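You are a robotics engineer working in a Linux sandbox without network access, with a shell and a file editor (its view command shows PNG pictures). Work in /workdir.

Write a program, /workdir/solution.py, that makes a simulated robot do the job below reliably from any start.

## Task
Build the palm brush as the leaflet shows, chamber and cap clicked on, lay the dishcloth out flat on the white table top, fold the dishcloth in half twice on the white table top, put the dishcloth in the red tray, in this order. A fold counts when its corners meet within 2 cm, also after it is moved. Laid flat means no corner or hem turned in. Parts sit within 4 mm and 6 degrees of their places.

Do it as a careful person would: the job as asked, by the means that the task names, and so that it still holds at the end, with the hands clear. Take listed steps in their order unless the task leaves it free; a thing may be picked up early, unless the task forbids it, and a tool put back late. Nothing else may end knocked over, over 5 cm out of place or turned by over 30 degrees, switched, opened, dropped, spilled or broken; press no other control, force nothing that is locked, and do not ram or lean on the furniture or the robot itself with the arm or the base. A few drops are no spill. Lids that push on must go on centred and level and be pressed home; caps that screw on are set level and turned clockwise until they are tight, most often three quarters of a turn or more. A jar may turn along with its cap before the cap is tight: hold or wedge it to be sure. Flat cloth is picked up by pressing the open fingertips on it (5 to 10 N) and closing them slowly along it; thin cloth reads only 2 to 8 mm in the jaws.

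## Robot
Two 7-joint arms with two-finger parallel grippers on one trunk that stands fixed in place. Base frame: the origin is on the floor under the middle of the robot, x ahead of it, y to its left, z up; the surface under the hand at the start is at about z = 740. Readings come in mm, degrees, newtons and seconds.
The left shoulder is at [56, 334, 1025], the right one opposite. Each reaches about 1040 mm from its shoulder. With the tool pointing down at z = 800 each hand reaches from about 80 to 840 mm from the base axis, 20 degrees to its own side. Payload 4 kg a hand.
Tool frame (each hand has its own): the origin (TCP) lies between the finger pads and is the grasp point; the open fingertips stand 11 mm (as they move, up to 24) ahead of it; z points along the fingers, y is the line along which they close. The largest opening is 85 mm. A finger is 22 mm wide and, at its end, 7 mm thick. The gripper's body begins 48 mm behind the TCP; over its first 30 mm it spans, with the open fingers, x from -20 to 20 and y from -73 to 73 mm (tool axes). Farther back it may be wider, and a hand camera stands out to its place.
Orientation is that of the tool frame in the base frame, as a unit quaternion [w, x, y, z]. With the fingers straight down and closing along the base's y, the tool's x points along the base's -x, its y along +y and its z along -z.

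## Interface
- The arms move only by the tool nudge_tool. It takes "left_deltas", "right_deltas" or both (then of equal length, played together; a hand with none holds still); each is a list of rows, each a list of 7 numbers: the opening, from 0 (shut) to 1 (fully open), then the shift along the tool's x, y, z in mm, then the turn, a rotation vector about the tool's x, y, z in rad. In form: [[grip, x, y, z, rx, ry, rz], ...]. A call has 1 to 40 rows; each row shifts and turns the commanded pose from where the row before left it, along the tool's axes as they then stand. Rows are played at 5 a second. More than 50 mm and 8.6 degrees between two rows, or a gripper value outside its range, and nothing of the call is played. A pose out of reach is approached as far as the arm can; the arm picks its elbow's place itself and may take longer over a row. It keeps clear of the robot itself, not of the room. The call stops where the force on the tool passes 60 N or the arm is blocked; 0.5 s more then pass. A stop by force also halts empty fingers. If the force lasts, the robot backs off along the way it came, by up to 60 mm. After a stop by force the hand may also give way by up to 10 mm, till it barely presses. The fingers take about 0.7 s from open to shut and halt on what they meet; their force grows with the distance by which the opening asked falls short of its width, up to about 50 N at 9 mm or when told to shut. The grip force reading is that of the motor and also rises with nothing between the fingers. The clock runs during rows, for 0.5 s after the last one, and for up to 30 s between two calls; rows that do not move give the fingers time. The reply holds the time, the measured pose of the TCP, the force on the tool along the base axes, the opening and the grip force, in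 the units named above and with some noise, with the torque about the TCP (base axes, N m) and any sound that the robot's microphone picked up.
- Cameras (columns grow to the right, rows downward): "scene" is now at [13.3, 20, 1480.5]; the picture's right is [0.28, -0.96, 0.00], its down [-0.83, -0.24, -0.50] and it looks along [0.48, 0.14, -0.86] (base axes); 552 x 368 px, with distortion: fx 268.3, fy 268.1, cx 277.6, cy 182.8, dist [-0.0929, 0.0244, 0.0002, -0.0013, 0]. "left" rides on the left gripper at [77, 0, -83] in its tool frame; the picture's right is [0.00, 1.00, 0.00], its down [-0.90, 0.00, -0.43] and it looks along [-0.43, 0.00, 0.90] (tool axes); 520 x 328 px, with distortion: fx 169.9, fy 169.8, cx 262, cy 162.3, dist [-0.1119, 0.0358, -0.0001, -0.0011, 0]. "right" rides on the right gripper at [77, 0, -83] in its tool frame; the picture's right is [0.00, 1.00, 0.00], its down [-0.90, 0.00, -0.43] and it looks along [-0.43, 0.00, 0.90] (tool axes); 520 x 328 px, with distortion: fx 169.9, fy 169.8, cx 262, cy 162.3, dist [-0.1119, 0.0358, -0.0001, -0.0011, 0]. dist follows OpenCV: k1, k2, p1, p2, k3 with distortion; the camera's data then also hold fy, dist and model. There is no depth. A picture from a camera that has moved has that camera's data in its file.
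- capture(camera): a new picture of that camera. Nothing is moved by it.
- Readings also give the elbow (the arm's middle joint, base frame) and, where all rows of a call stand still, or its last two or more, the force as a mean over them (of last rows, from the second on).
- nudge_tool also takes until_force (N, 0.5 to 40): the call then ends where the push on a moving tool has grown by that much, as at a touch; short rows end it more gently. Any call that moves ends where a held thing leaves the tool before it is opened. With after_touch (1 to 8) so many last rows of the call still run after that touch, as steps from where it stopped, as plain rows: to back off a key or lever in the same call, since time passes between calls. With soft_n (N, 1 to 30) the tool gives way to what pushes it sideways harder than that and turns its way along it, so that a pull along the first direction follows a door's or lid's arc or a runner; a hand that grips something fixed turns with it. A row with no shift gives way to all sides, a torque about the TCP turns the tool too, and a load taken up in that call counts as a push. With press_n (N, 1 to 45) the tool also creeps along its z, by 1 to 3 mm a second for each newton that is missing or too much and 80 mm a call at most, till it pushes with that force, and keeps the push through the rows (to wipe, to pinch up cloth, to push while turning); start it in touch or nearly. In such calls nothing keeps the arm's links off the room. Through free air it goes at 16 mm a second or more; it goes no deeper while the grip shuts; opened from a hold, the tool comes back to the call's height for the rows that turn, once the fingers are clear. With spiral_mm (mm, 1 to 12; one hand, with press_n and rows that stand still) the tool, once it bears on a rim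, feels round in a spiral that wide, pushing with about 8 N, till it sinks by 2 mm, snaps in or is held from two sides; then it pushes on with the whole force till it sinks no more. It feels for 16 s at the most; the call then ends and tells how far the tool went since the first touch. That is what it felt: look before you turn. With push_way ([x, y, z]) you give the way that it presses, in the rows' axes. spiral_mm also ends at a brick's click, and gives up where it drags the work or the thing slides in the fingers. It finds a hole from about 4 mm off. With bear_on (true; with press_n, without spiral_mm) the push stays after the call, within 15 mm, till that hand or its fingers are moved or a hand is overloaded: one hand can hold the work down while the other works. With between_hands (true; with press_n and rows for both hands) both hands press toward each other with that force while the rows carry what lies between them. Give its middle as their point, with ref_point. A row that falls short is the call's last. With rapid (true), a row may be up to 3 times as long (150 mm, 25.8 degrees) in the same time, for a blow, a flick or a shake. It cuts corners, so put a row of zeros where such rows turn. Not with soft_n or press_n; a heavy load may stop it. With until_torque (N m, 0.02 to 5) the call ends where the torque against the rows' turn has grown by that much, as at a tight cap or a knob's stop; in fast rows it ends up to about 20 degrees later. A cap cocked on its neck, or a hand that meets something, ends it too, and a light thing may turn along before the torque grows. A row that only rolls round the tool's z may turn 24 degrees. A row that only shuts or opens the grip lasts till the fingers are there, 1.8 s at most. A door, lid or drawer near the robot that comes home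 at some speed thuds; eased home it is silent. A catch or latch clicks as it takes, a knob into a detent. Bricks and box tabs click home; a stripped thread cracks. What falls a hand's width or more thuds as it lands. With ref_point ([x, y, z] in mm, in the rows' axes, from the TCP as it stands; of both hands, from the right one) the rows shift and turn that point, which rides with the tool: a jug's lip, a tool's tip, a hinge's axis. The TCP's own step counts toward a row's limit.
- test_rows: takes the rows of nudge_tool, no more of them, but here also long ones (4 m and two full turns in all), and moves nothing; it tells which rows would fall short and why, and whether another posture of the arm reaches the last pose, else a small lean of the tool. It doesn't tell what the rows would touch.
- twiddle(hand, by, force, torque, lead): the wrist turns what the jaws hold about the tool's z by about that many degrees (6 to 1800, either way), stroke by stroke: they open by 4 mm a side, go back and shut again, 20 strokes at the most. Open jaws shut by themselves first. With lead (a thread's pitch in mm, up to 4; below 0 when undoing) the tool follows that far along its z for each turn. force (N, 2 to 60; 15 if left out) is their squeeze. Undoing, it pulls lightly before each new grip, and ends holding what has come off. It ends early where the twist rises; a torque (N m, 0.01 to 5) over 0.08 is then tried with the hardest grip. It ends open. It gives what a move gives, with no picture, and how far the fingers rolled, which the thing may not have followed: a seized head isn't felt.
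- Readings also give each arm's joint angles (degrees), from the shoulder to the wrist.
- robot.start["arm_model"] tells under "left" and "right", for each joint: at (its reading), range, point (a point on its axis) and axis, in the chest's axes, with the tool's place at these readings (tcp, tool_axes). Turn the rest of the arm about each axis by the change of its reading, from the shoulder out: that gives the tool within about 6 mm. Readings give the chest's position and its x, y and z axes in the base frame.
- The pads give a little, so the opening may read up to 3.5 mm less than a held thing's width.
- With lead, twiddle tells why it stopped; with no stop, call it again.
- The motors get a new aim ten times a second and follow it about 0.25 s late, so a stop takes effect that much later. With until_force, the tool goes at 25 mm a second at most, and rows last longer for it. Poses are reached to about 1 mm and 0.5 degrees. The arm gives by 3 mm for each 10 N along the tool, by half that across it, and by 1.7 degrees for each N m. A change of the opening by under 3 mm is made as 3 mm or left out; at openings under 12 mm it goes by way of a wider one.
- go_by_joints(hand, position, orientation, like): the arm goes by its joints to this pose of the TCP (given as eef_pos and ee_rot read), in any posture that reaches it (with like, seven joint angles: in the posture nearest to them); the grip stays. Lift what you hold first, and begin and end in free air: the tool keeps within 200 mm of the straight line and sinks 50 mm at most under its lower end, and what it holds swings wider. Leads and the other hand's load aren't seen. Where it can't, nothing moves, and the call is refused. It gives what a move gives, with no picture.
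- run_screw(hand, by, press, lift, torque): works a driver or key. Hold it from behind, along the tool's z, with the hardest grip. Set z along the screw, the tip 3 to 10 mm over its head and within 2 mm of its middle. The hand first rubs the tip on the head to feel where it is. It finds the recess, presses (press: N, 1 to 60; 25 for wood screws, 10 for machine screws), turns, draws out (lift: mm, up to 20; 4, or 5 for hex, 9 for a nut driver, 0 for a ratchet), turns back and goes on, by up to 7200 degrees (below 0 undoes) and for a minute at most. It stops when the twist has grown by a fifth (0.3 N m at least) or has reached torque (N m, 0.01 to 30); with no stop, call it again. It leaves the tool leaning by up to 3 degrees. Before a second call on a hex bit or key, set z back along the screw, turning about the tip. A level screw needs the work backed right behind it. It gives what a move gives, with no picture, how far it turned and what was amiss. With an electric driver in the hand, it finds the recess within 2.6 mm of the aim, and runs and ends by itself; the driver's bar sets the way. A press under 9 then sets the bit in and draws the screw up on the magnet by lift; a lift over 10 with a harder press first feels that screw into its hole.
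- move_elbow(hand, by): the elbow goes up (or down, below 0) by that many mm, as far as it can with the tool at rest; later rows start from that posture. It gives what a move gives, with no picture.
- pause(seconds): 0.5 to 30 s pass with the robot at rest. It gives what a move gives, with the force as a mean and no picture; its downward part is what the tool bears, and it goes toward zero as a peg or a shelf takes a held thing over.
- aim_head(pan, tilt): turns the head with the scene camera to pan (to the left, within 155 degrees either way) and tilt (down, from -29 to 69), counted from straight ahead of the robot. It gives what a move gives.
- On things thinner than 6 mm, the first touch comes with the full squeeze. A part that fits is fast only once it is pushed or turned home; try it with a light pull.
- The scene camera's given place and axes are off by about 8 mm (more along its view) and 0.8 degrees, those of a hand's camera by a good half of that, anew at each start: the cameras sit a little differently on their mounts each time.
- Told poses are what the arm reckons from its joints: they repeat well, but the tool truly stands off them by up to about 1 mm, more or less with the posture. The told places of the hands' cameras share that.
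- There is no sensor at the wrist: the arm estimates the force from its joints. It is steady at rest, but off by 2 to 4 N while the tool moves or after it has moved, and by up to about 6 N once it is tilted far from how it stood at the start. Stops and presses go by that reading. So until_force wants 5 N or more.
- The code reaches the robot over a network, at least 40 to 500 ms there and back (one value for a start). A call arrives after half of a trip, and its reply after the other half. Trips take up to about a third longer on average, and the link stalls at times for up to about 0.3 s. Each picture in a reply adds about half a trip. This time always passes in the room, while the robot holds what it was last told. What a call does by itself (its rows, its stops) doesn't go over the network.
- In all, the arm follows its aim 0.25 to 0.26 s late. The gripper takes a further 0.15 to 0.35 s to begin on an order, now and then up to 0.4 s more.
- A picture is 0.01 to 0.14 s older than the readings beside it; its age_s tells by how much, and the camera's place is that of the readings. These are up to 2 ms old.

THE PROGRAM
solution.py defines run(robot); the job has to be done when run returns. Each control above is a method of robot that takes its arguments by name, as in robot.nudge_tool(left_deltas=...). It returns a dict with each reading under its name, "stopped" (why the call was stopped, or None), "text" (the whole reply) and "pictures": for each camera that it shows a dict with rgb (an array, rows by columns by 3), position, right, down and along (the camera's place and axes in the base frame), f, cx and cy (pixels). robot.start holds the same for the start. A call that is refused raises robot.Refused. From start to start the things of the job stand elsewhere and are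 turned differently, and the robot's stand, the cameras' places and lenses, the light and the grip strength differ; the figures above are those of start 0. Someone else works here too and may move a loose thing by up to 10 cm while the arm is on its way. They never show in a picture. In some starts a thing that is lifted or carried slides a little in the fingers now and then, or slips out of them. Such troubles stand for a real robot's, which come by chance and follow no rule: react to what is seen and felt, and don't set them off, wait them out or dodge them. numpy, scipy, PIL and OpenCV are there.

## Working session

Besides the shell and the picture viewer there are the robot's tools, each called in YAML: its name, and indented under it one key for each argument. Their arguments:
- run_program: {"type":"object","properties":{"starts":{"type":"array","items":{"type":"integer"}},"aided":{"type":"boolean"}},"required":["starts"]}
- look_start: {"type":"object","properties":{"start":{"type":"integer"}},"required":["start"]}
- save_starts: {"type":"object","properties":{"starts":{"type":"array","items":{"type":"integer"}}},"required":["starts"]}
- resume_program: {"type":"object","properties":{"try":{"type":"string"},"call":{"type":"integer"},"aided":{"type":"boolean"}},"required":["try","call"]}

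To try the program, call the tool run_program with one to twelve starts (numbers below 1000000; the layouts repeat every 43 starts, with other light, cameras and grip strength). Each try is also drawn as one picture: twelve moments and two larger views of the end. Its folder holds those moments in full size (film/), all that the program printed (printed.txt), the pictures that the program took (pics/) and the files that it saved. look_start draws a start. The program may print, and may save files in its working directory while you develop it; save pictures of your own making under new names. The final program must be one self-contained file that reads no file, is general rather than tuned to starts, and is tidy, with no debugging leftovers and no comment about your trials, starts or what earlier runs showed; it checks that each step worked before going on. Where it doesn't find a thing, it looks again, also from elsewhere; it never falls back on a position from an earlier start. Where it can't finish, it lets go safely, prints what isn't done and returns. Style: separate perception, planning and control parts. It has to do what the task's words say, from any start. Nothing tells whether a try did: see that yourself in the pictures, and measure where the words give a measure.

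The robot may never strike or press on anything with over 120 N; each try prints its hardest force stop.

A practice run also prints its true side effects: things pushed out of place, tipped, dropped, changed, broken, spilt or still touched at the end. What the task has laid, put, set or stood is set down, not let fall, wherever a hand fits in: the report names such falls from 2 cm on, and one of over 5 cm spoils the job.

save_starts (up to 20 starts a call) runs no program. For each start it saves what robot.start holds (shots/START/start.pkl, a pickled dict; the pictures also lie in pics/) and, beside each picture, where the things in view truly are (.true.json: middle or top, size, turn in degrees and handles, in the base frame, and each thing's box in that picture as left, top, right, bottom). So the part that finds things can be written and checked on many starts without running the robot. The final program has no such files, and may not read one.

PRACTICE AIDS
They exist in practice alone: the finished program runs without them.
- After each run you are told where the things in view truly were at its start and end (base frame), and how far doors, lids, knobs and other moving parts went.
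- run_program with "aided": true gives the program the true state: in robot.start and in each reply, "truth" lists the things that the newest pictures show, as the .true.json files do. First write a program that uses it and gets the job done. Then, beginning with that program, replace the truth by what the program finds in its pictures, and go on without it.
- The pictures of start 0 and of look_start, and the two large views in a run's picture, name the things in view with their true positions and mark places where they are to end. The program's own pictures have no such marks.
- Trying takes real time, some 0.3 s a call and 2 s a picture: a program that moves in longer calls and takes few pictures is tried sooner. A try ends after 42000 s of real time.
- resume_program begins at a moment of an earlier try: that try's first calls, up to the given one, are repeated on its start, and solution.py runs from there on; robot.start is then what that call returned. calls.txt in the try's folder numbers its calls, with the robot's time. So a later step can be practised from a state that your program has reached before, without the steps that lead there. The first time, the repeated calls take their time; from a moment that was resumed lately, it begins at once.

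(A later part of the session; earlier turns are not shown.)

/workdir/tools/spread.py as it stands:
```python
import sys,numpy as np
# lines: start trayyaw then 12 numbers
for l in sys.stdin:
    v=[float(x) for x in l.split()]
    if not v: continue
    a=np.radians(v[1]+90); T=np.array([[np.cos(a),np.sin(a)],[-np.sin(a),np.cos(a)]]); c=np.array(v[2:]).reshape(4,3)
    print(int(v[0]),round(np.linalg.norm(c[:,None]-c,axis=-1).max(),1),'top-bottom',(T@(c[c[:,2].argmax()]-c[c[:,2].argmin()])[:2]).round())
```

```bash
cd /workdir; cmp solution.py src/solution_192.py && echo same; python tools/spread.py <<'E'
1094 -88 415 199 751 416 202 745 416 200 747 413 204 748
1095 -96 424 112 749 429 110 745 428 108 747 422 116 747
1096 -63 442 218 751 440 223 745 441 221 747 442 221 748
1097 -104 491 18 750 491 22 745 491 19 746 492 20 748
1098 -91 467 57 750 470 62 745 469 60 748 465 60 749
1099 -104 480 103 750 480 105 745 480 103 747 480 107 748
1101 -95 474 1 750 486 5 745 487 2 750 476 3 748
1102 -69 411 78 750 410 84 745 411 82 747 416 79 748
1103 -95 415 98 750 414 98 745 414 97 747 416 98 748
1104 -96 410 188 748 415 181 745 414 177 747 409 188 747
1105 -100 484 199 751 487 208 745 485 207 747 488 201 748
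E
cat tools/stages.py tools/seq.py; ls runs/192_start1100/pics | grep png | sed 's/.png//' | tr '\n' ' '
```

```text
same
1094 6.8 top-bottom [-1. -3.]
1095 10.0 top-bottom [-5.  1.]
1096 8.1 top-bottom [-0. -5.]
1097 6.4 top-bottom [ 1. -4.]
1098 7.7 top-bottom [-3. -5.]
1099 5.4 top-bottom [ 0. -2.]
1101 13.6 top-bottom [-12.  -5.]
1102 8.4 top-bottom [-1. -6.]
1103 5.1 top-bottom [1. 0.]
1104 12.1 top-bottom [-6.  6.]
1105 11.2 top-bottom [-1. -9.]
import sys,json,os; sys.path.insert(0,'/workdir/tools')
from lib import *
from lib import _T
CAM=np.array([[0,1,0],[-0.9041,0,-0.4274],[-0.4274,0,0.9041]]).T
def lv(f,err=np.zeros(6),width=85):
    p=json.load(open(f[:-4]+'.json')); p['rgb']=cv2.imread(f)[:,:,::-1]
    t=_T(); A=np.array([p['right'],p['down'],p['along']]).T; t.axes=A@CAM.T; t.tcp=np.array(p['position'])-t.axes@CAMERA_ON_TOOL; t.width=width
    v=View(p,err,t); v.tool=t; return v
def pic(vs,c,r,cell):
    g=grid_of(c-r,c+r,cell)[::-1,::-1]; acc=0; ws=0
    for v in vs:
        px=v.project(at_height(g,742.)); w=v.shows(px)*np.exp(-np.linalg.norm(g-v.position[:2],axis=-1)/15)+1e-30
        acc=acc+v.sample(px)*w[...,None]; ws=ws+w
    return np.ascontiguousarray(np.clip(acc/ws[...,None],0,255).astype(np.uint8))
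W=survey_poses(np.array([400,-300.]),872)['left'].width
def stages(d):
    err={}
    for h in HANDS:
        vs=[lv(f) for f in sorted(glob.glob(d+f'/pics/*_{h}.png'))[1:5]]
        err[h]=fit_tray(vs,find_tray(*vs))[1]
    got={}
    for f in sorted(glob.glob(d+'/pics/*_left.png'),key=lambda f:int(os.path.basename(f).split('_')[0]))[5:]:
        n=int(os.path.basename(f).split('_')[0]); g=d+'/pics/%03d_right.png'%(n+1)
        if not os.path.exists(g) or not os.path.exists(f[:-4]+'.json') or not os.path.exists(g[:-4]+'.json'): continue
        vs=[lv(f,err['left'],W),lv(g,err['right'],W)]
        if min(v.tool.tcp[2] for v in vs)<860: continue
        c=find_cloth(vs,Table(205,-640))
        if c is None or not c.whole: continue
        fr=c.frame(90); a=c.area/CLOTH_SIDE**2
        k='flat' if a>0.9 else 'half' if fr.fits((132,165),(235,315),25) and 'flat' in got else 'quarter' if fr.fits((118,180),(100,180),30) and 'half' in got else None
        if k=='flat': got={}
        if k and (k=='flat' or k not in got): got[k]=(n,vs,c,fr)
        if k=='quarter': got['last']=(n,vs,c,fr)
    return got
if __name__=='__main__':
    ims=[]
    ds=G(sys.argv[1]+'_start*'); ds=ds[int(sys.argv[2]):int(sys.argv[3])] if len(sys.argv)>2 else ds
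    for d in ds:
        got=stages(d); s=d.split('/')[-1]
        for k,r in (('flat',175),('half',175),('quarter',100),('last',100)):
            if k not in got: ims.append(np.zeros((10,10,3))); continue
            n,vs,c,fr=got[k]; im=pic(vs,c.centre,r,r/140); cv2.putText(im,f'{s} {n} {k}',(3,12),0,.4,(0,0,0)); ims.append(im)
            if k=='flat': print(s,k,fr.sides.round(),fr.cuts.round(),round(c.area/CLOTH_SIDE**2,2))
    sheet(ims,4,out=sys.argv[4] if len(sys.argv)>4 else '/workdir/v/a.png')
import sys; sys.path.insert(0,'/workdir/tools')
from stages import *
def calib(d):
    err={}
    for h in HANDS:
        vs=[lv(f) for f in sorted(glob.glob(d+f'/pics/*_{h}.png'))[1:5]]
        err[h]=fit_tray(vs,find_tray(*vs))[1]
    return err
def pairs(d,first=0,high=False):
    err=calib(d)
    for f in sorted(glob.glob(d+'/pics/*_left.png'),key=lambda f:int(os.path.basename(f).split('_')[0]))[5:]:
        n=int(os.path.basename(f).split('_')[0]); g=d+'/pics/%03d_right.png'%(n+1)
        if n<first or not all(map(os.path.exists,(g,f[:-4]+'.json',g[:-4]+'.json'))): continue
        vs=[lv(f,err['left'],W),lv(g,err['right'],W)]
        if high and min(v.tool.tcp[2] for v in vs)<860: continue
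        yield n,vs
if __name__=='__main__':
    d='/workdir/runs/'+sys.argv[1]; ims=[]
    for n,vs in pairs(d,int(sys.argv[2])):
        c=find_cloth(vs,Table(205,-640))
        if c is None: continue
        im=pic(vs,c.centre,175,1.25); cv2.putText(im,f'{n}',(3,12),0,.4,(0,0,0)); ims.append(im)
        fr=c.frame(90); print(n,c.centre.round(),fr.sides.round(),fr.cuts.round(),round(c.area/CLOTH_SIDE**2,3),[int(v.tool.tcp[2]) for v in vs])
    sheet(ims,5)
000_left 000_right 000_scene 004_scene 006_left 009_left 012_left 014_left 017_scene 018_scene 021_right 023_right 026_right 028_right 031_scene 032_scene 034_left 045_left 054_left 057_scene 059_left 070_left 080_left 083_scene 085_left 095_left 097_left 116_left 119_scene 121_left 131_left 147_left 150_left 152_scene 154_left 155_right 158_scene 167_left 168_right 175_left 176_right 183_left 184_right 205_left 206_right 213_left 214_right 221_left 222_right 240_left 241_right 248_left 249_right 255_left 256_right 274_left 275_right 282_left 283_right 289_left 290_right 310_left 311_right 317_left 318_right 325_left 326_right 343_left 344_right 351_left 352_right 358_left 359_right 376_left 377_right 385_left 386_right 392_left 393_right 399_left 400_right 418_left 419_right 425_left 426_right 443_left 444_right 451_left 452_right 465_left 466_right 473_left 474_right 494_left 495_right 501_left 502_right 516_left 517_right 523_left 524_right 545_left 546_right 553_left 554_right 573_left 574_right 586_left 587_right 590_left 591_right 594_left 595_right 606_left 607_right 613_left 614_right 621_left 622_right 638_left 639_right 646_left 647_right 653_left 654_right 
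```

View /workdir/runs/192_start1100/film.png

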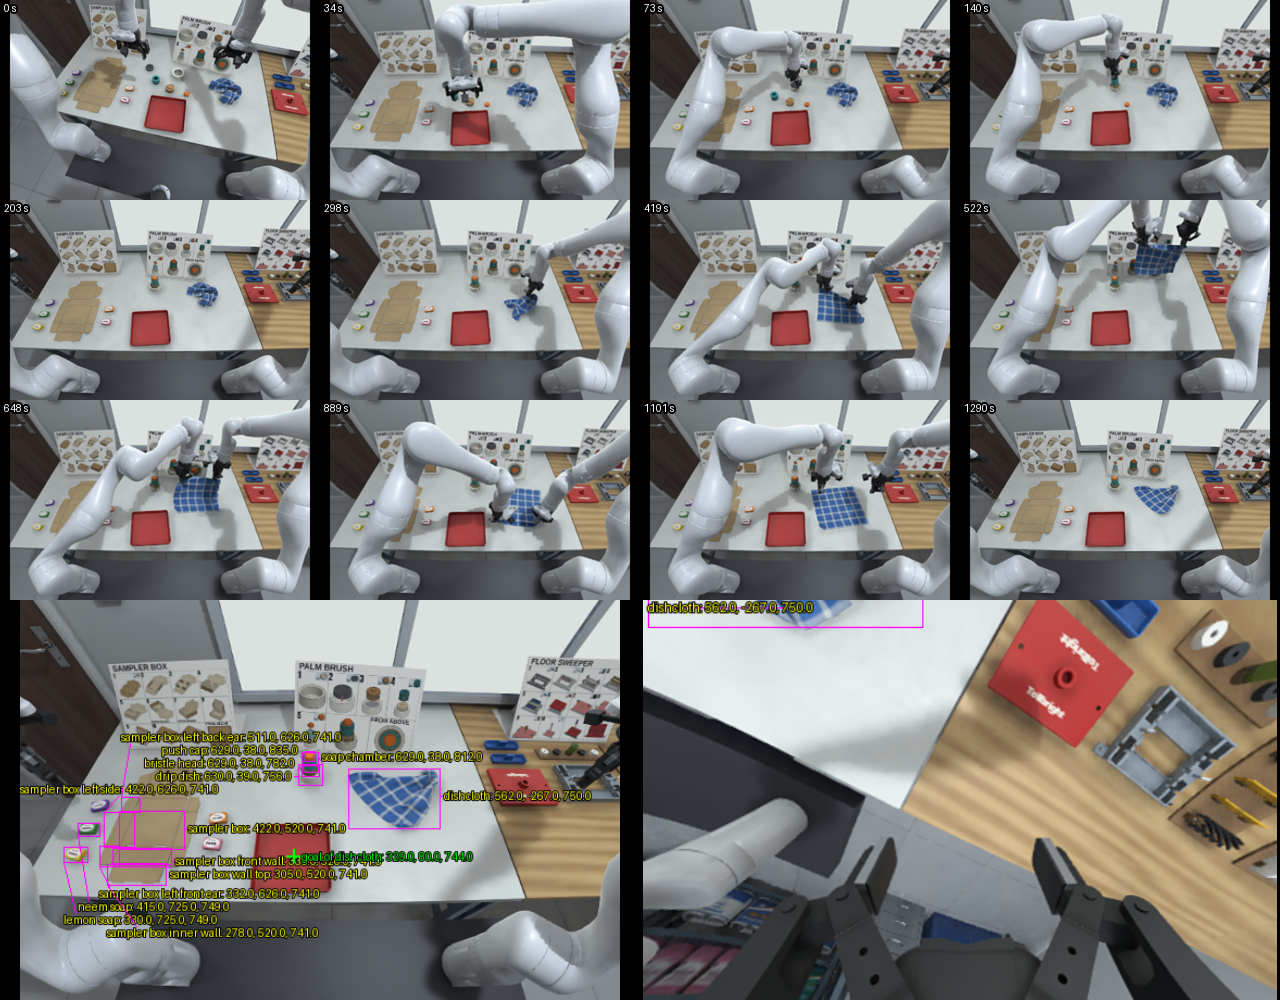

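```bash
cd /workdir && cmp solution.py src/solution_192.py && echo same && python tools/seq.py 192_start1100 160 | tail -40; ls -d */*192* 2>/dev/null | head -20
```

```text
same
213 [ 543. -235.] [125. 211. 272. 192.] [ 1.  1.  8. 33.] 0.439 [897, 896]
221 [ 579. -238.] [151. 229. 271. 166.] [ 1.  2.  7. 21.] 0.469 [897, 895]
240 [ 573. -255.] [206. 230. 273. 165.] [ 0.  8.  0. 18.] 0.523 [897, 895]
248 [ 491. -219.] [177. 242. 275. 144.] [0. 2. 3. 4.] 0.542 [896, 895]
255 [ 470. -220.] [228. 273. 275. 146.] [ 2. 18.  3.  4.] 0.588 [896, 895]
274 [ 564. -261.] [173. 225. 277. 187.] [ 1.  6.  0. 30.] 0.543 [897, 895]
282 [ 496. -221.] [206. 247. 285. 190.] [ 1.  2.  1. 29.] 0.615 [896, 895]
289 [ 471. -233.] [185. 249. 287. 196.] [ 1.  2.  1. 30.] 0.624 [896, 896]
310 [ 462. -263.] [291. 245. 246. 251.] [ 2.  3. 19.  9.] 0.808 [895, 895]
317 [ 483. -233.] [292. 252. 245. 267.] [ 3.  5. 16.  9.] 0.852 [896, 895]
325 [ 505. -229.] [290. 255. 251. 278.] [ 3.  5. 16.  8.] 0.87 [895, 895]
343 [ 519. -215.] [244. 233. 276. 282.] [ 8.  3. 19.  9.] 0.807 [897, 895]
351 [ 533. -212.] [241. 234. 274. 287.] [ 7.  3. 17.  6.] 0.818 [896, 895]
358 [ 497. -237.] [290. 262. 274. 295.] [4. 2. 8. 2.] 0.908 [896, 895]
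376 [ 480. -223.] [270. 141. 252. 195.] [0. 0. 2. 4.] 0.548 [896, 895]
385 [ 492. -200.] [278. 149. 250. 192.] [2. 6. 1. 9.] 0.545 [897, 895]
392 [ 525. -237.] [256. 145. 250. 199.] [4. 1. 2. 6.] 0.563 [896, 897]
399 [ 549. -239.] [285. 149. 253. 201.] [6. 1. 1. 6.] 0.57 [896, 896]
418 [ 508. -237.] [286. 258. 289. 277.] [ 7.  9.  3. 12.] 0.909 [896, 895]
425 [ 476. -239.] [285. 267. 289. 288.] [ 7. 10.  1.  3.] 0.942 [895, 895]
443 [ 485. -240.] [288. 268. 282. 264.] [ 7.  8.  2. 10.] 0.919 [896, 896]
451 [ 509. -224.] [292. 279. 286. 279.] [ 8. 15.  3. 16.] 0.949 [895, 895]
465 [ 487. -247.] [295. 278. 291. 292.] [ 6. 13.  4. 13.] 0.962 [893, 897]
473 [ 454. -243.] [296. 282. 288. 292.] [ 7. 15.  3. 13.] 0.959 [896, 894]
494 [ 486. -236.] [297. 270. 290. 286.] [ 7.  6.  4. 11.] 0.941 [896, 895]
501 [ 512. -230.] [294. 275. 288. 291.] [ 8. 13.  2. 10.] 0.955 [895, 895]
516 [ 518. -235.] [293. 275. 291. 293.] [ 6. 13.  1. 12.] 0.956 [895, 896]
523 [ 483. -238.] [295. 281. 290. 294.] [ 6. 17.  2. 11.] 0.955 [896, 896]
545 [ 497. -212.] [311. 201. 283. 182.] [ 5. 12. 10.  6.] 0.667 [896, 895]
553 [ 480. -198.] [266. 217. 294. 196.] [ 0. 13.  9.  9.] 0.682 [895, 894]
573 [ 487. -248.] [287. 290. 286. 290.] [ 7.  2. 11. 13.] 0.955 [895, 895]
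586 [ 481. -232.] [297. 298. 292. 292.] [1. 5. 3. 9.] 0.979 [896, 896]
590 [ 481. -232.] [295. 296. 292. 292.] [1. 2. 4. 9.] 0.977 [896, 896]
594 [ 480. -232.] [321. 310. 321. 309.] [12. 12.  9. 19.] 0.956 [782, 783]
606 [ 429. -219.] [145. 299. 122. 278.] [5. 1. 9. 2.] 0.46 [897, 896]
613 [ 475. -272.] [148. 306. 131. 297.] [ 3.  4. 13.  2.] 0.481 [897, 896]
621 [ 524. -194.] [148. 304. 137. 297.] [ 3.  6. 13.  3.] 0.485 [896, 895]
638 [ 577. -155.] [159. 135. 291. 143.] [ 1.  1. 13. 29.] 0.321 [897, 895]
646 [ 495. -229.] [165. 136. 331. 157.] [ 1.  2. 10. 39.] 0.327 [895, 896]
653 [ 466. -225.] [163. 139. 338. 170.] [ 2.  5.  9. 46.] 0.339 [896, 896]
runs/192_start1094
runs/192_start1095
runs/192_start1096
runs/192_start1097
runs/192_start1098
runs/192_start1099
runs/192_start1100
runs/192_start1101
runs/192_start1102
runs/192_start1103
runs/192_start1104
runs/192_start1105
src/f_192
src/solution_192.py
```

```bash
cd /workdir && wc -l f/*.py solution.py
```

```text
    46 f/00_head.py
   122 f/10_geometry.py
   148 f/20_view.py
    71 f/25_tray.py
   148 f/27_parts.py
   191 f/30_cloth.py
    96 f/50_reach.py
    90 f/52_brushplan.py
   350 f/54_clothplan.py
   191 f/56_edgeplan.py
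   224 f/60_control.py
   125 f/62_fingers.py
    93 f/70_job.py
   278 f/72_brush.py
   308 f/74_cloth.py
    21 f/80_run.py
  2532 solution.py
  5034 total
```

View /workdir/v/a.png

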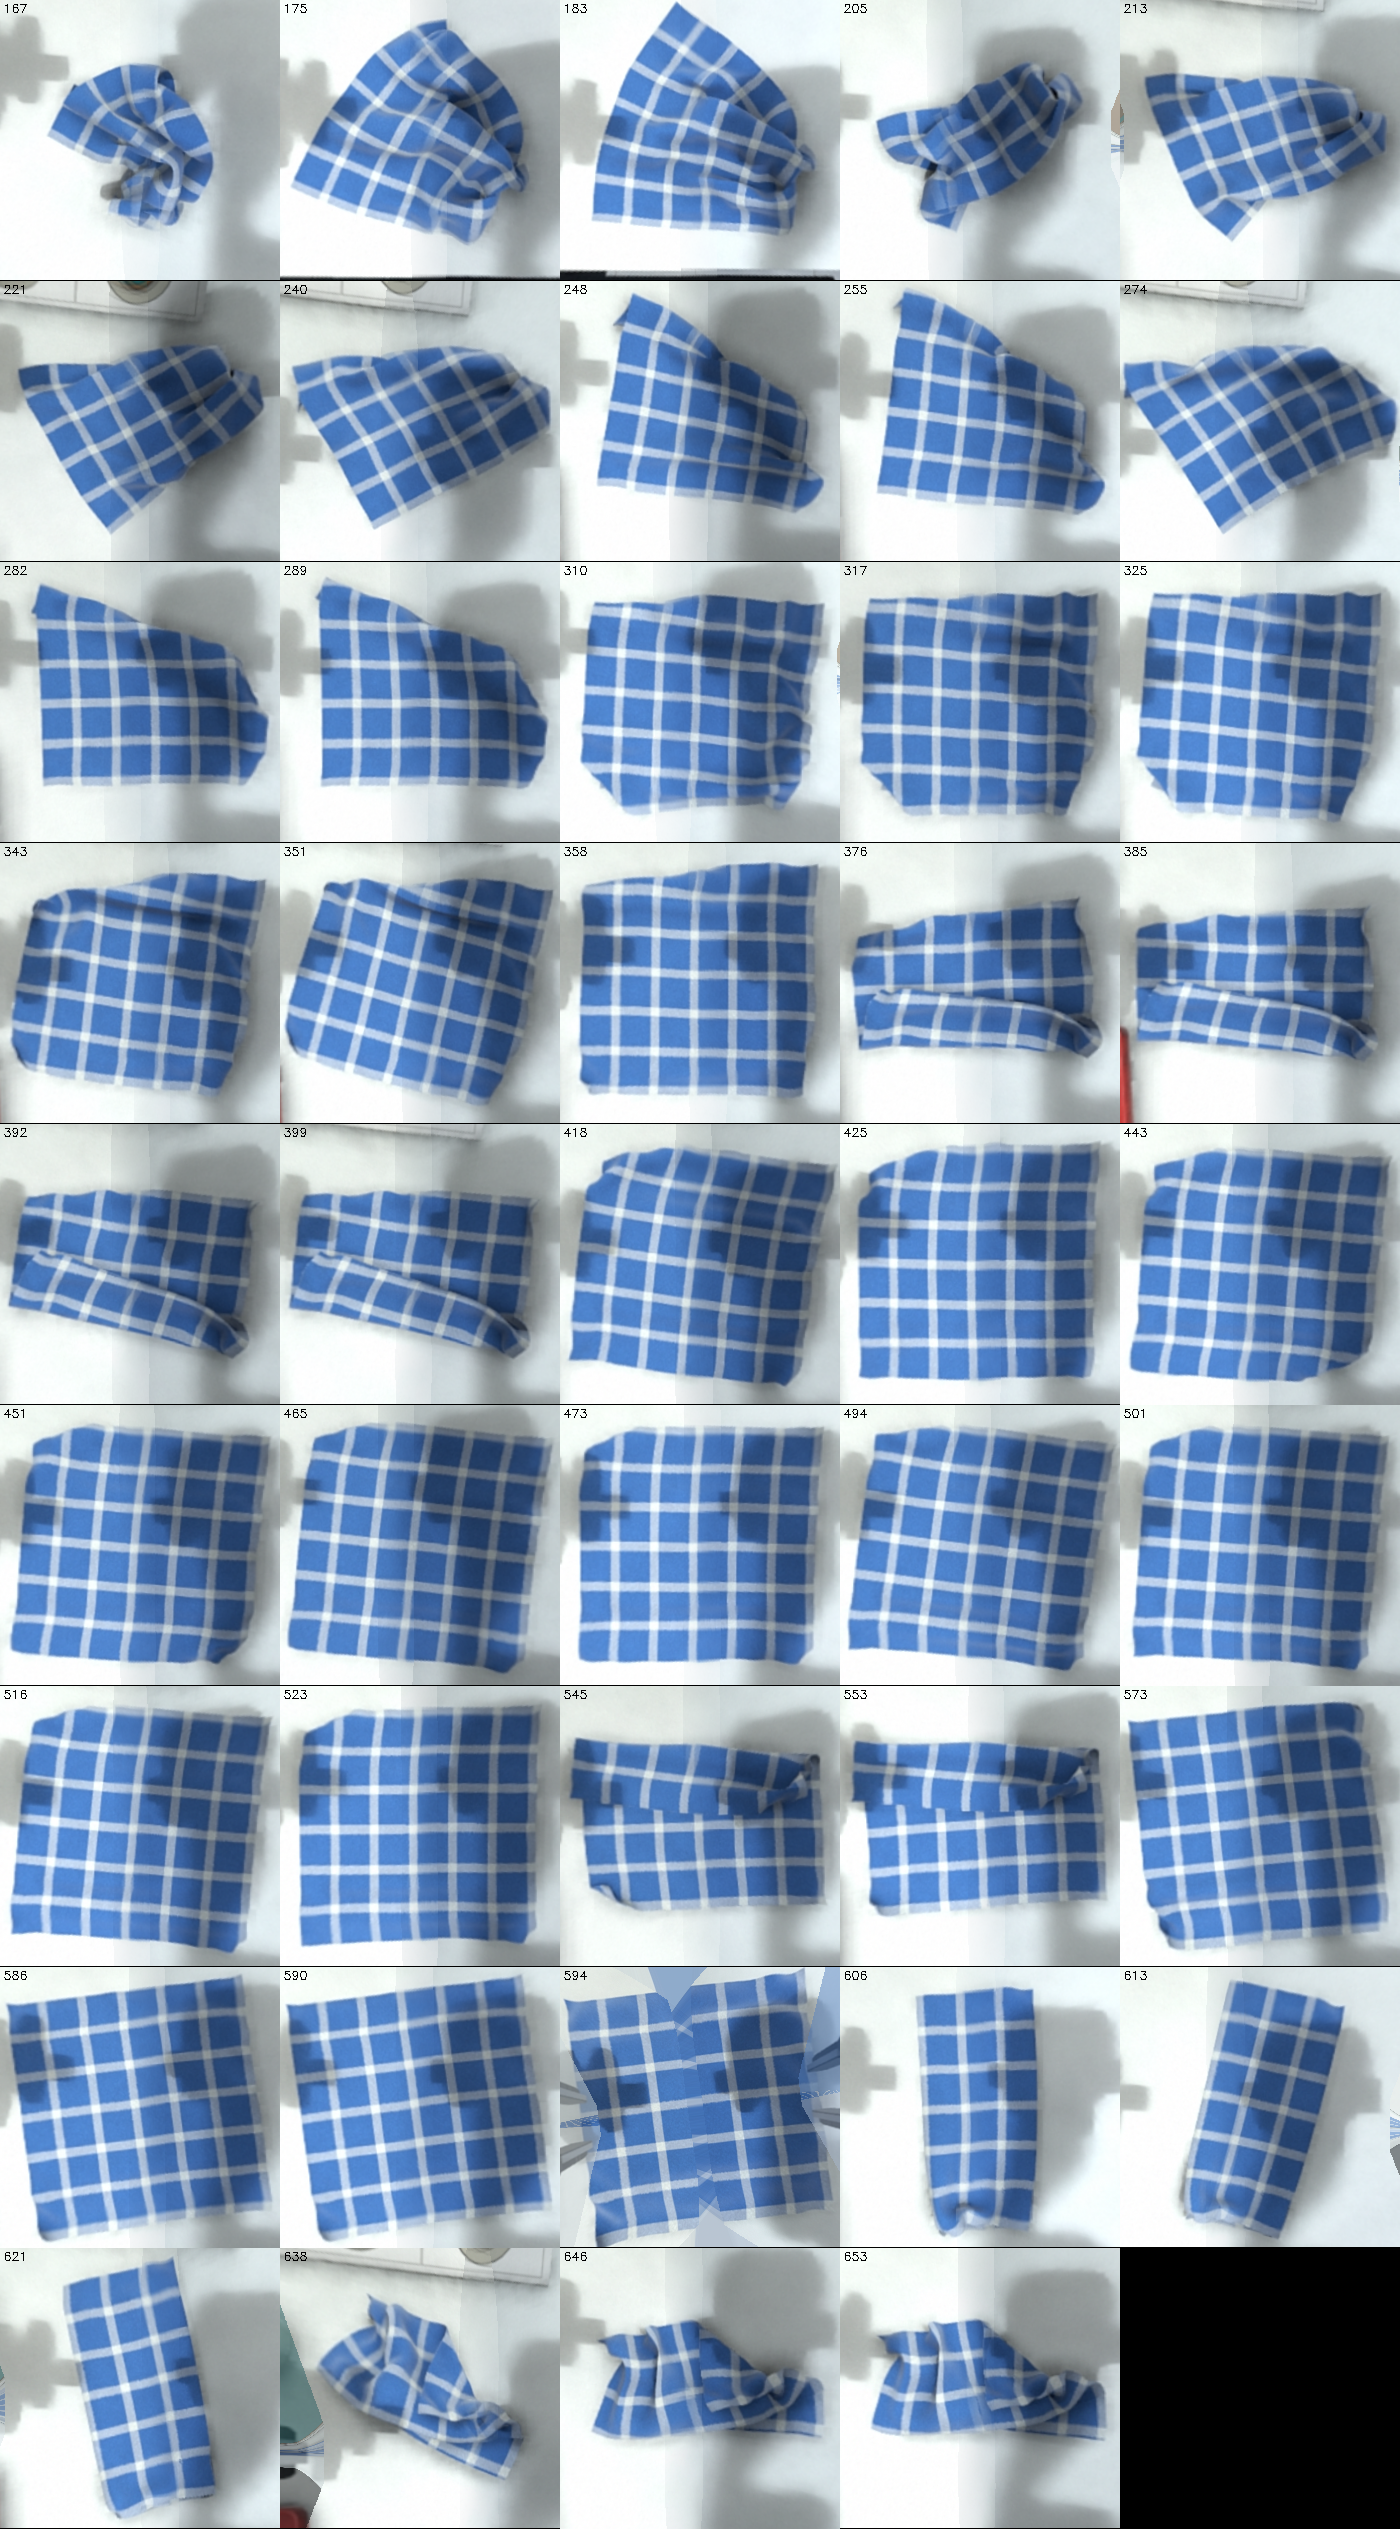

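```bash
cd /workdir && cat f/74_cloth.py f/80_run.py; cat runs/192_start1100/printed.txt
```

```text
class ClothFolder:
    """Spreads the dishcloth, folds it twice and lays it in the tray."""

    def __init__(self, arms, lookout, brush):
        self.arms, self.lookout, self.brush, self.hands = arms, lookout, brush, ClothHands(arms)
        tray = lookout.search(find_tray, "tray")
        self.bench = Bench(persist("measure the table", self.measure_table, 3, arms.park), tray, brush)
        self.expected = None  # where the cloth should be
        self.lengths = None  # of the folded cloth's left and right sides
        self.folds = 0
        self.turns = 0  # quarter turns since the last fold
        self.draws = 0  # since the cloth was last lifted
        self.smoothed = self.squared = False  # likewise
        self.hangs = 0  # by anything but two open corners
        self.flaws = 0  # how often it has lain open but for a corner or two
        self.misses = 0  # of a hand that was to hang it
        self.nibbled = False  # whether the last grip on its folded end was too thin
        self.setbacks = 0  # how often the present step has gone wrong

    def work(self):
        persist("slide the dishcloth", lambda: self.slide(self.locate()), 3, self.recover)
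        self.finish()

    def finish(self):
        for _ in range(40):
            self.setbacks = 0
            if persist("go on with the dishcloth", self.advance, 5, self.recover):
                return
        raise Trouble("the dishcloth does not come to lie as it should")

    def advance(self):
        """Look at the cloth and do the step that it calls for; return whether it lies folded in the tray."""
        cloth = self.survey()
        step = self.next_step(cloth)
        if step:
            step(cloth)
        return step is None

    def next_step(self, cloth):
        frame, depths = cloth.frame(90), self.bench.tray.depths(cloth.outline)
        if np.mean(depths > 0) > 0.1:
            if self.folds == 2 and depths.min() > -4 and frame.fits((118, 180), (118, 180), 30):
                return None if self.smoothed else self.neaten
            return self.fetch
        if not self.smoothed and frame.fits((272, 312), (272, 312), 24) and cloth.area > 0.93 * CLOTH_SIDE ** 2:
            return self.smooth
        if frame.fits((281, 308), (281, 308), 14.5) and cloth.area > 0.955 * CLOTH_SIDE ** 2:
            return self.fold_once if self.squared else self.square
        hidden = 45 if cloth.outline[:, 0].min() < self.bench.table.front + 6 else 0
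        if self.folds == 1 and frame.fits((132, 165), (280 - hidden, 315), 25):
            return self.fold_again
        if self.folds == 2 and frame.fits((118, 180), (118 - hidden, 180), 30):
            return self.turn if self.turns < 2 else self.put_in_tray
        return self.spread

    # Looking

    def measure_table(self):
        rough = self.lookout.search(find_table, "table")
        self.arms.fly(survey_poses(np.array([rough.front + 70, rough.right + 140]), 900))
        table = refine_table([self.arms.look(hand) for hand in HANDS], rough)
        if table is None:
            raise Trouble("its edges are not to be seen")
        return table

    def update_tray(self):
        """Look for the tray without moving; return whether it stands where it stood."""
        old = self.bench.tray
        tray = find_tray(*map(self.arms.look, HANDS)) or find_tray(self.arms.look("scene"))
        if tray is None:
            raise Trouble("the tray is not to be seen")
        if norm(tray.centre - old.centre) < 10 and abs(wrap(tray.yaw - old.yaw, 90)) < 6:
            return True
        self.bench = Bench(self.bench.table, tray, self.brush)
        return False

    def locate(self):
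        return self.lookout.search(lambda view: find_cloth([view], self.bench.table, 3.0), "dishcloth")

    def survey(self):
        """Look at the cloth with both hands' cameras."""
        centre = self.locate().centre if self.expected is None else self.expected
        self.expected = None
        if any(map(self.arms.wound, HANDS)):
            self.arms.park()
        for z in (872, 900, 950):
            self.arms.fly(survey_poses(centre, z), over=872)
            self.arms.raise_elbows(22)
            cloth = find_cloth([self.arms.look(hand) for hand in HANDS], self.bench.table)
            if cloth and cloth.whole:
                self.expected = cloth.centre
                return cloth
            centre = (cloth or self.locate()).centre
        raise Trouble("the cloth is not wholly in view")

    def approach(self, poses, cloth):
        """Bring the open fingers down to the cloth and make sure that it still lies as it was seen."""
        self.arms.fly({hand: pose.raised(45) for hand, pose in poses.items()}, over=865)
        self.arms.move({hand: pose.raised(12) for hand, pose in poses.items()}, step=12.0)
        self.confirm(cloth)

    def confirm(self, cloth):
        now = find_cloth([self.arms.look(hand) for hand in HANDS], self.bench.table)
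        if now is None or cloth.likeness(now) < 0.3:
            raise Trouble("the cloth has been moved")

    # Spreading

    def slide(self, cloth):
        goal = plan_slide(cloth, self.bench)
        self.arms.fly({"left": parked("left")})
        pose = Pose.at_tip(at_height(cloth.centre, TABLE_Z + 14), -90, width=40.0)
        self.hands.drag(sliding({"right": reaching("right", pose)}, [goal - cloth.centre]))
        self.expected = goal + [40, 0]

    def spread(self, cloth):
        """Hang the cloth by two open corners. Where it has none, draw some out, or else hang it by what sticks out."""
        self.folds, flawed = 0, self.smoothed
        plans = plans_for_spreading(cloth, self.bench, 1 + self.setbacks, clean=True)
        if not plans:
            drawing = plan_drawing(cloth, self.bench) if self.draws < 2 else None
            if drawing:
                return self.draw_apart(cloth, *drawing)
            plans = plans_for_spreading(cloth, self.bench, 1 if self.smoothed else 1 + self.hangs % 3, clean=False)
            self.hangs += 1
            flawed = flawed or cloth.area > 0.8 * CLOTH_SIDE ** 2
        if not plans:
            return self.slide(cloth) if self.hangs % 2 else self.fetch(cloth)
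        self.flaws += flawed
        return self.turn_over(*plans[-1]) if flawed and self.flaws % 2 == 0 else self.hang(*plans[-1])

    def fetch(self, cloth):
        """Lift a cloth that lies badly, on the tray or in a tight heap, and draw it out on the free table."""
        if not self.update_tray():
            return
        pose = plan_fetch(cloth, self.bench)
        self.arms.park(["left"])
        self.arms.fly({"right": pose.raised(50)})
        self.hands.pinch({"right": pose}, 8)
        self.let_go(trail=True)

    def draw_apart(self, cloth, way, shift):
        self.draws += 1
        self.hands.drag(way)
        self.expected = cloth.centre + shift * 2 / 3

    def hang(self, pinches, hold, stroke=SPREADING):
        """Take the cloth up with both hands, let it hang and lay it out; return whether both hands got it."""
        arms, hands = self.arms, self.hands
        lay = plan_lay(hold, stroke, self.bench)
        arms.fly({hand: pose.raised(50) for hand, pose in pinches.items()}, over=865)
        hands.pinch(pinches, 9)
        if len(hands.holding()) < 2:
            report("dishcloth: a hand missed it")
            self.misses += 1
            self.let_go(trail=self.misses % 3 == 0)
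            return False
        arms.move({hand: reaching(hand, pose.spread(0).raised(110)) for hand, pose in pinches.items()}, step=20.0)
        hands.carry(replace(hold, middle=(hold.middle + lay.centre) / 2), lay)
        lay = hands.stretch(lay)
        hands.lay_down(lay)
        hands.unpinch({hand: unit(lay.hold.forward + toward(lay.hold.line) * SIDE[hand]) for hand in HANDS})
        self.draws, self.smoothed, self.squared = 0, False, False
        self.expected = lay.centre
        return True

    def turn_over(self, pinches, hold):
        """Lay the cloth on its other face, where a corner that stays folded under can be stroked open."""
        if self.hang(pinches, hold, TURNING_OVER):
            self.smooth_corners(self.survey().frame(90), NEAR if hold.way > 0 else FAR, DOG_EAR)

    def smooth(self, cloth):
        """Stroke the corners of the spread cloth flat."""
        self.smoothed = True
        for corners in (FAR, NEAR):
            self.smooth_corners(cloth.frame(90), corners, CURL)

    def square(self, cloth):
        self.squared, way = True, plan_squaring(cloth.frame(90), self.bench)
        if way:
            self.hands.drag(way)

    def smooth_corners(self, frame, corners, stroke):
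        """Stroke each hand's corner, one after the other unless there is room for both."""
        ways = {hand: frame.outward(index) for hand, index in corners.items()}
        poses = {hand: plan_smoothing(hand, frame.corners[index], ways[hand], stroke, self.bench)
                 for hand, index in corners.items()}
        poses = {hand: pose for hand, pose in poses.items() if pose}
        if len(poses) == 2 and gap_between(poses) > 20:
            return self.hands.smooth(poses, ways, stroke)
        for hand, pose in poses.items():
            self.arms.fly({OTHER[hand]: parked(OTHER[hand])})
            self.hands.smooth({hand: pose}, ways, stroke)

    # Folding

    def fold_once(self, cloth):
        """Take the flat cloth by the middles of two opposite hems, so that it hangs doubled, and lay it down."""
        hands, hold = self.hands, hold_across(cloth.frame(90))
        pinches, lay = hold.pinches(TABLE_Z + 8, 0, 40.0), plan_lay(hold, FIRST_FOLD, self.bench)
        self.approach(pinches, cloth)
        hands.pinch(pinches, 8)
        hands.check()
        self.folds, self.expected = 1, lay.centre
        hands.carry(hold, lay)
        hands.lay_down(lay)
        hands.leave(lay)

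    def take_near_end(self, cloth):
        """Take the folded cloth's near end if it lies ready, and return how it lay; else slide it that way."""
        frame, front = cloth.frame(90), self.bench.table.front
        if cloth.outline[:, 0].min() > front + 6 or self.lengths is None:
            self.lengths = frame.sides[[1, 3]]
        folded = Folded.seen(frame, self.lengths, front)
        slide = folded.slide(self.bench.lane)
        if slide:
            starts, ends = slide
            way = plan_presses(starts, ends, self.bench)
            if way and self.setbacks % 2 == 0:
                self.expected = cloth.centre + (ends - starts).mean(axis=0)
                self.hands.drag(way)
            else:
                self.reposition(frame, 0)
            return None
        folded = replace(folded, least_bite=DEEP_BITE) if self.nibbled else folded
        self.arms.raise_elbows(8)
        self.arms.fly(folded.entering()[0], over=865)
        self.confirm(cloth)
        self.nibbled = not self.hands.take_by_faces(folded, ONE_PLY if self.nibbled else ALL_PLIES[self.folds])
        if self.nibbled:
            raise Trouble("a hand got too little of the cloth's end")
        return folded

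    def fold_again(self, cloth):
        """Turn the near end of the doubled cloth over onto the far one."""
        folded = self.take_near_end(cloth)
        if folded:
            hold, target = folded.hold(), folded.fold_target()
            self.folds, self.turns, self.expected = 2, 0, target.ahead(-60).middle
            self.arms.move(*hold.flipping(target)[:3], step=15.0, turn=8.0)
            self.hands.check(HELD_PLIES[1])
            target = target.shifted(cloth.shift_at(folded.far[1] + [-22, 18], self.arms.look("right")))
            *arc, down = hold.flipping(target)[3:]
            self.arms.move(*arc, step=15.0, turn=8.0)
            self.arms.move(down, step=8.0)
            self.hands.put_down(target, ON_TABLE)

    def turn(self, cloth):
        """Turn the folded cloth by a quarter, to bring its corners toward the robot."""
        self.reposition(cloth.frame(90), -90)
        self.turns += 1

    def reposition(self, frame, turn):
        self.expected = np.array([self.bench.table.front + 85 + frame.sides.max() / 2, self.bench.lane])
        self.hands.drag(plan_turning(frame, self.expected, turn))

    def put_in_tray(self, cloth):
        """Take the folded cloth by its open end, which keeps its corners together, and lay it in the tray."""
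        folded, arms = self.take_near_end(cloth), self.arms
        if folded:
            hold, length = replace(folded.hold(), span=folded.hold().span - SLACK), folded.hanging_length()
            arms.move(*hold.lifting(length), step=15.0, turn=8.0)
            self.hands.check(HELD_PLIES[2])
            start, target = self.bring_to_tray(hold.ahead(80), length)
            self.expected, self.smoothed = target.middle, False
            arms.move(*start.landing(target), step=10.0, turn=8.0)
            self.hands.put_down(target.ahead(LANDED), IN_TRAY, turns=(["right"], ["left"]))  # the corners last

    def neaten(self, cloth):
        """Lay down any of the corners that stands up."""
        self.smoothed, frame = True, cloth.frame(90)
        outward = frame.outward(FAR["left"])
        pose = plan_smoothing("left", frame.corners[FAR["left"]], outward, SKIM, self.bench)
        if pose:
            self.arms.fly({"right": parked("right")})
            self.hands.pat("left", pose.tip_at(FOLDED_TOP_Z + 2), outward * SKIM.pull)

    def bring_to_tray(self, hold, length):
        """Carry the hanging cloth up to the tray, wherever it stands now; return the holds before it and over it."""
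        for _ in range(4):
            target = hold.over(self.bench.tray)
            start = target.before_edge(self.bench.table.front)
            self.arms.move(*hold.carrying(start, length), step=20.0)
            self.hands.check(HELD_PLIES[2])
            if self.update_tray():
                return start, target
            hold = start
        raise Trouble("the tray does not stay in its place")

    # Recovering

    def recover(self):
        self.setbacks += 1
        persist("let go of the dishcloth", self.let_go, 3, lambda: self.arms.rise(HANDS, 30))

    def let_go(self, trail=False):
        """Open the hands. If one has lifted the cloth, or is told to trail it, it first draws it out on the table."""
        arms = self.arms
        high = [hand for hand in self.hands.holding() if trail or arms.pose(hand).tip[2] > TABLE_Z + 60][-1:]
        free = [hand for hand in HANDS if hand not in high]
        with suppress(Trouble):
            arms.set_width(free, 35)
            arms.rise(free, 40)
        for hand in high:
            self.expected, self.folds = self.bench.middle, 0
            self.draws, self.smoothed, self.squared = 0, False, False
            arms.park(free)
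            self.hands.trail(hand, plan_trail(hand, self.bench))
STEPS = ("build the palm brush", "lay the dishcloth flat", "fold it twice", "put it in the tray")


def run(robot):
    arms, built, folder = Arms(robot), False, None
    try:
        lookout = Lookout(arms)
        for hand in HANDS:
            persist(f"calibrate the {hand} camera", lambda: lookout.calibrate(hand), 3, arms.park)
        builder = BrushBuilder(arms, lookout)
        builder.build()
        built = True
        folder = ClothFolder(arms, lookout, builder.place)
        folder.work()
        if builder.check():
            report("The job is done.")
    except Trouble as trouble:
        done = built + (folder.folds if folder else 0)
        report(f"Giving up: {trouble}. Not done: {', '.join(STEPS[done:])}.")
    with suppress(Trouble):
        arms.park()
The drain grid is in place.
The bristle head is in place.
The soap chamber is in place.
The push cap is in place.
go on with the dishcloth: a hand holds too little of the cloth
Giving up: the dishcloth does not come to lie as it should. Not done: lay the dishcloth flat, fold it twice, put it in the tray.
```

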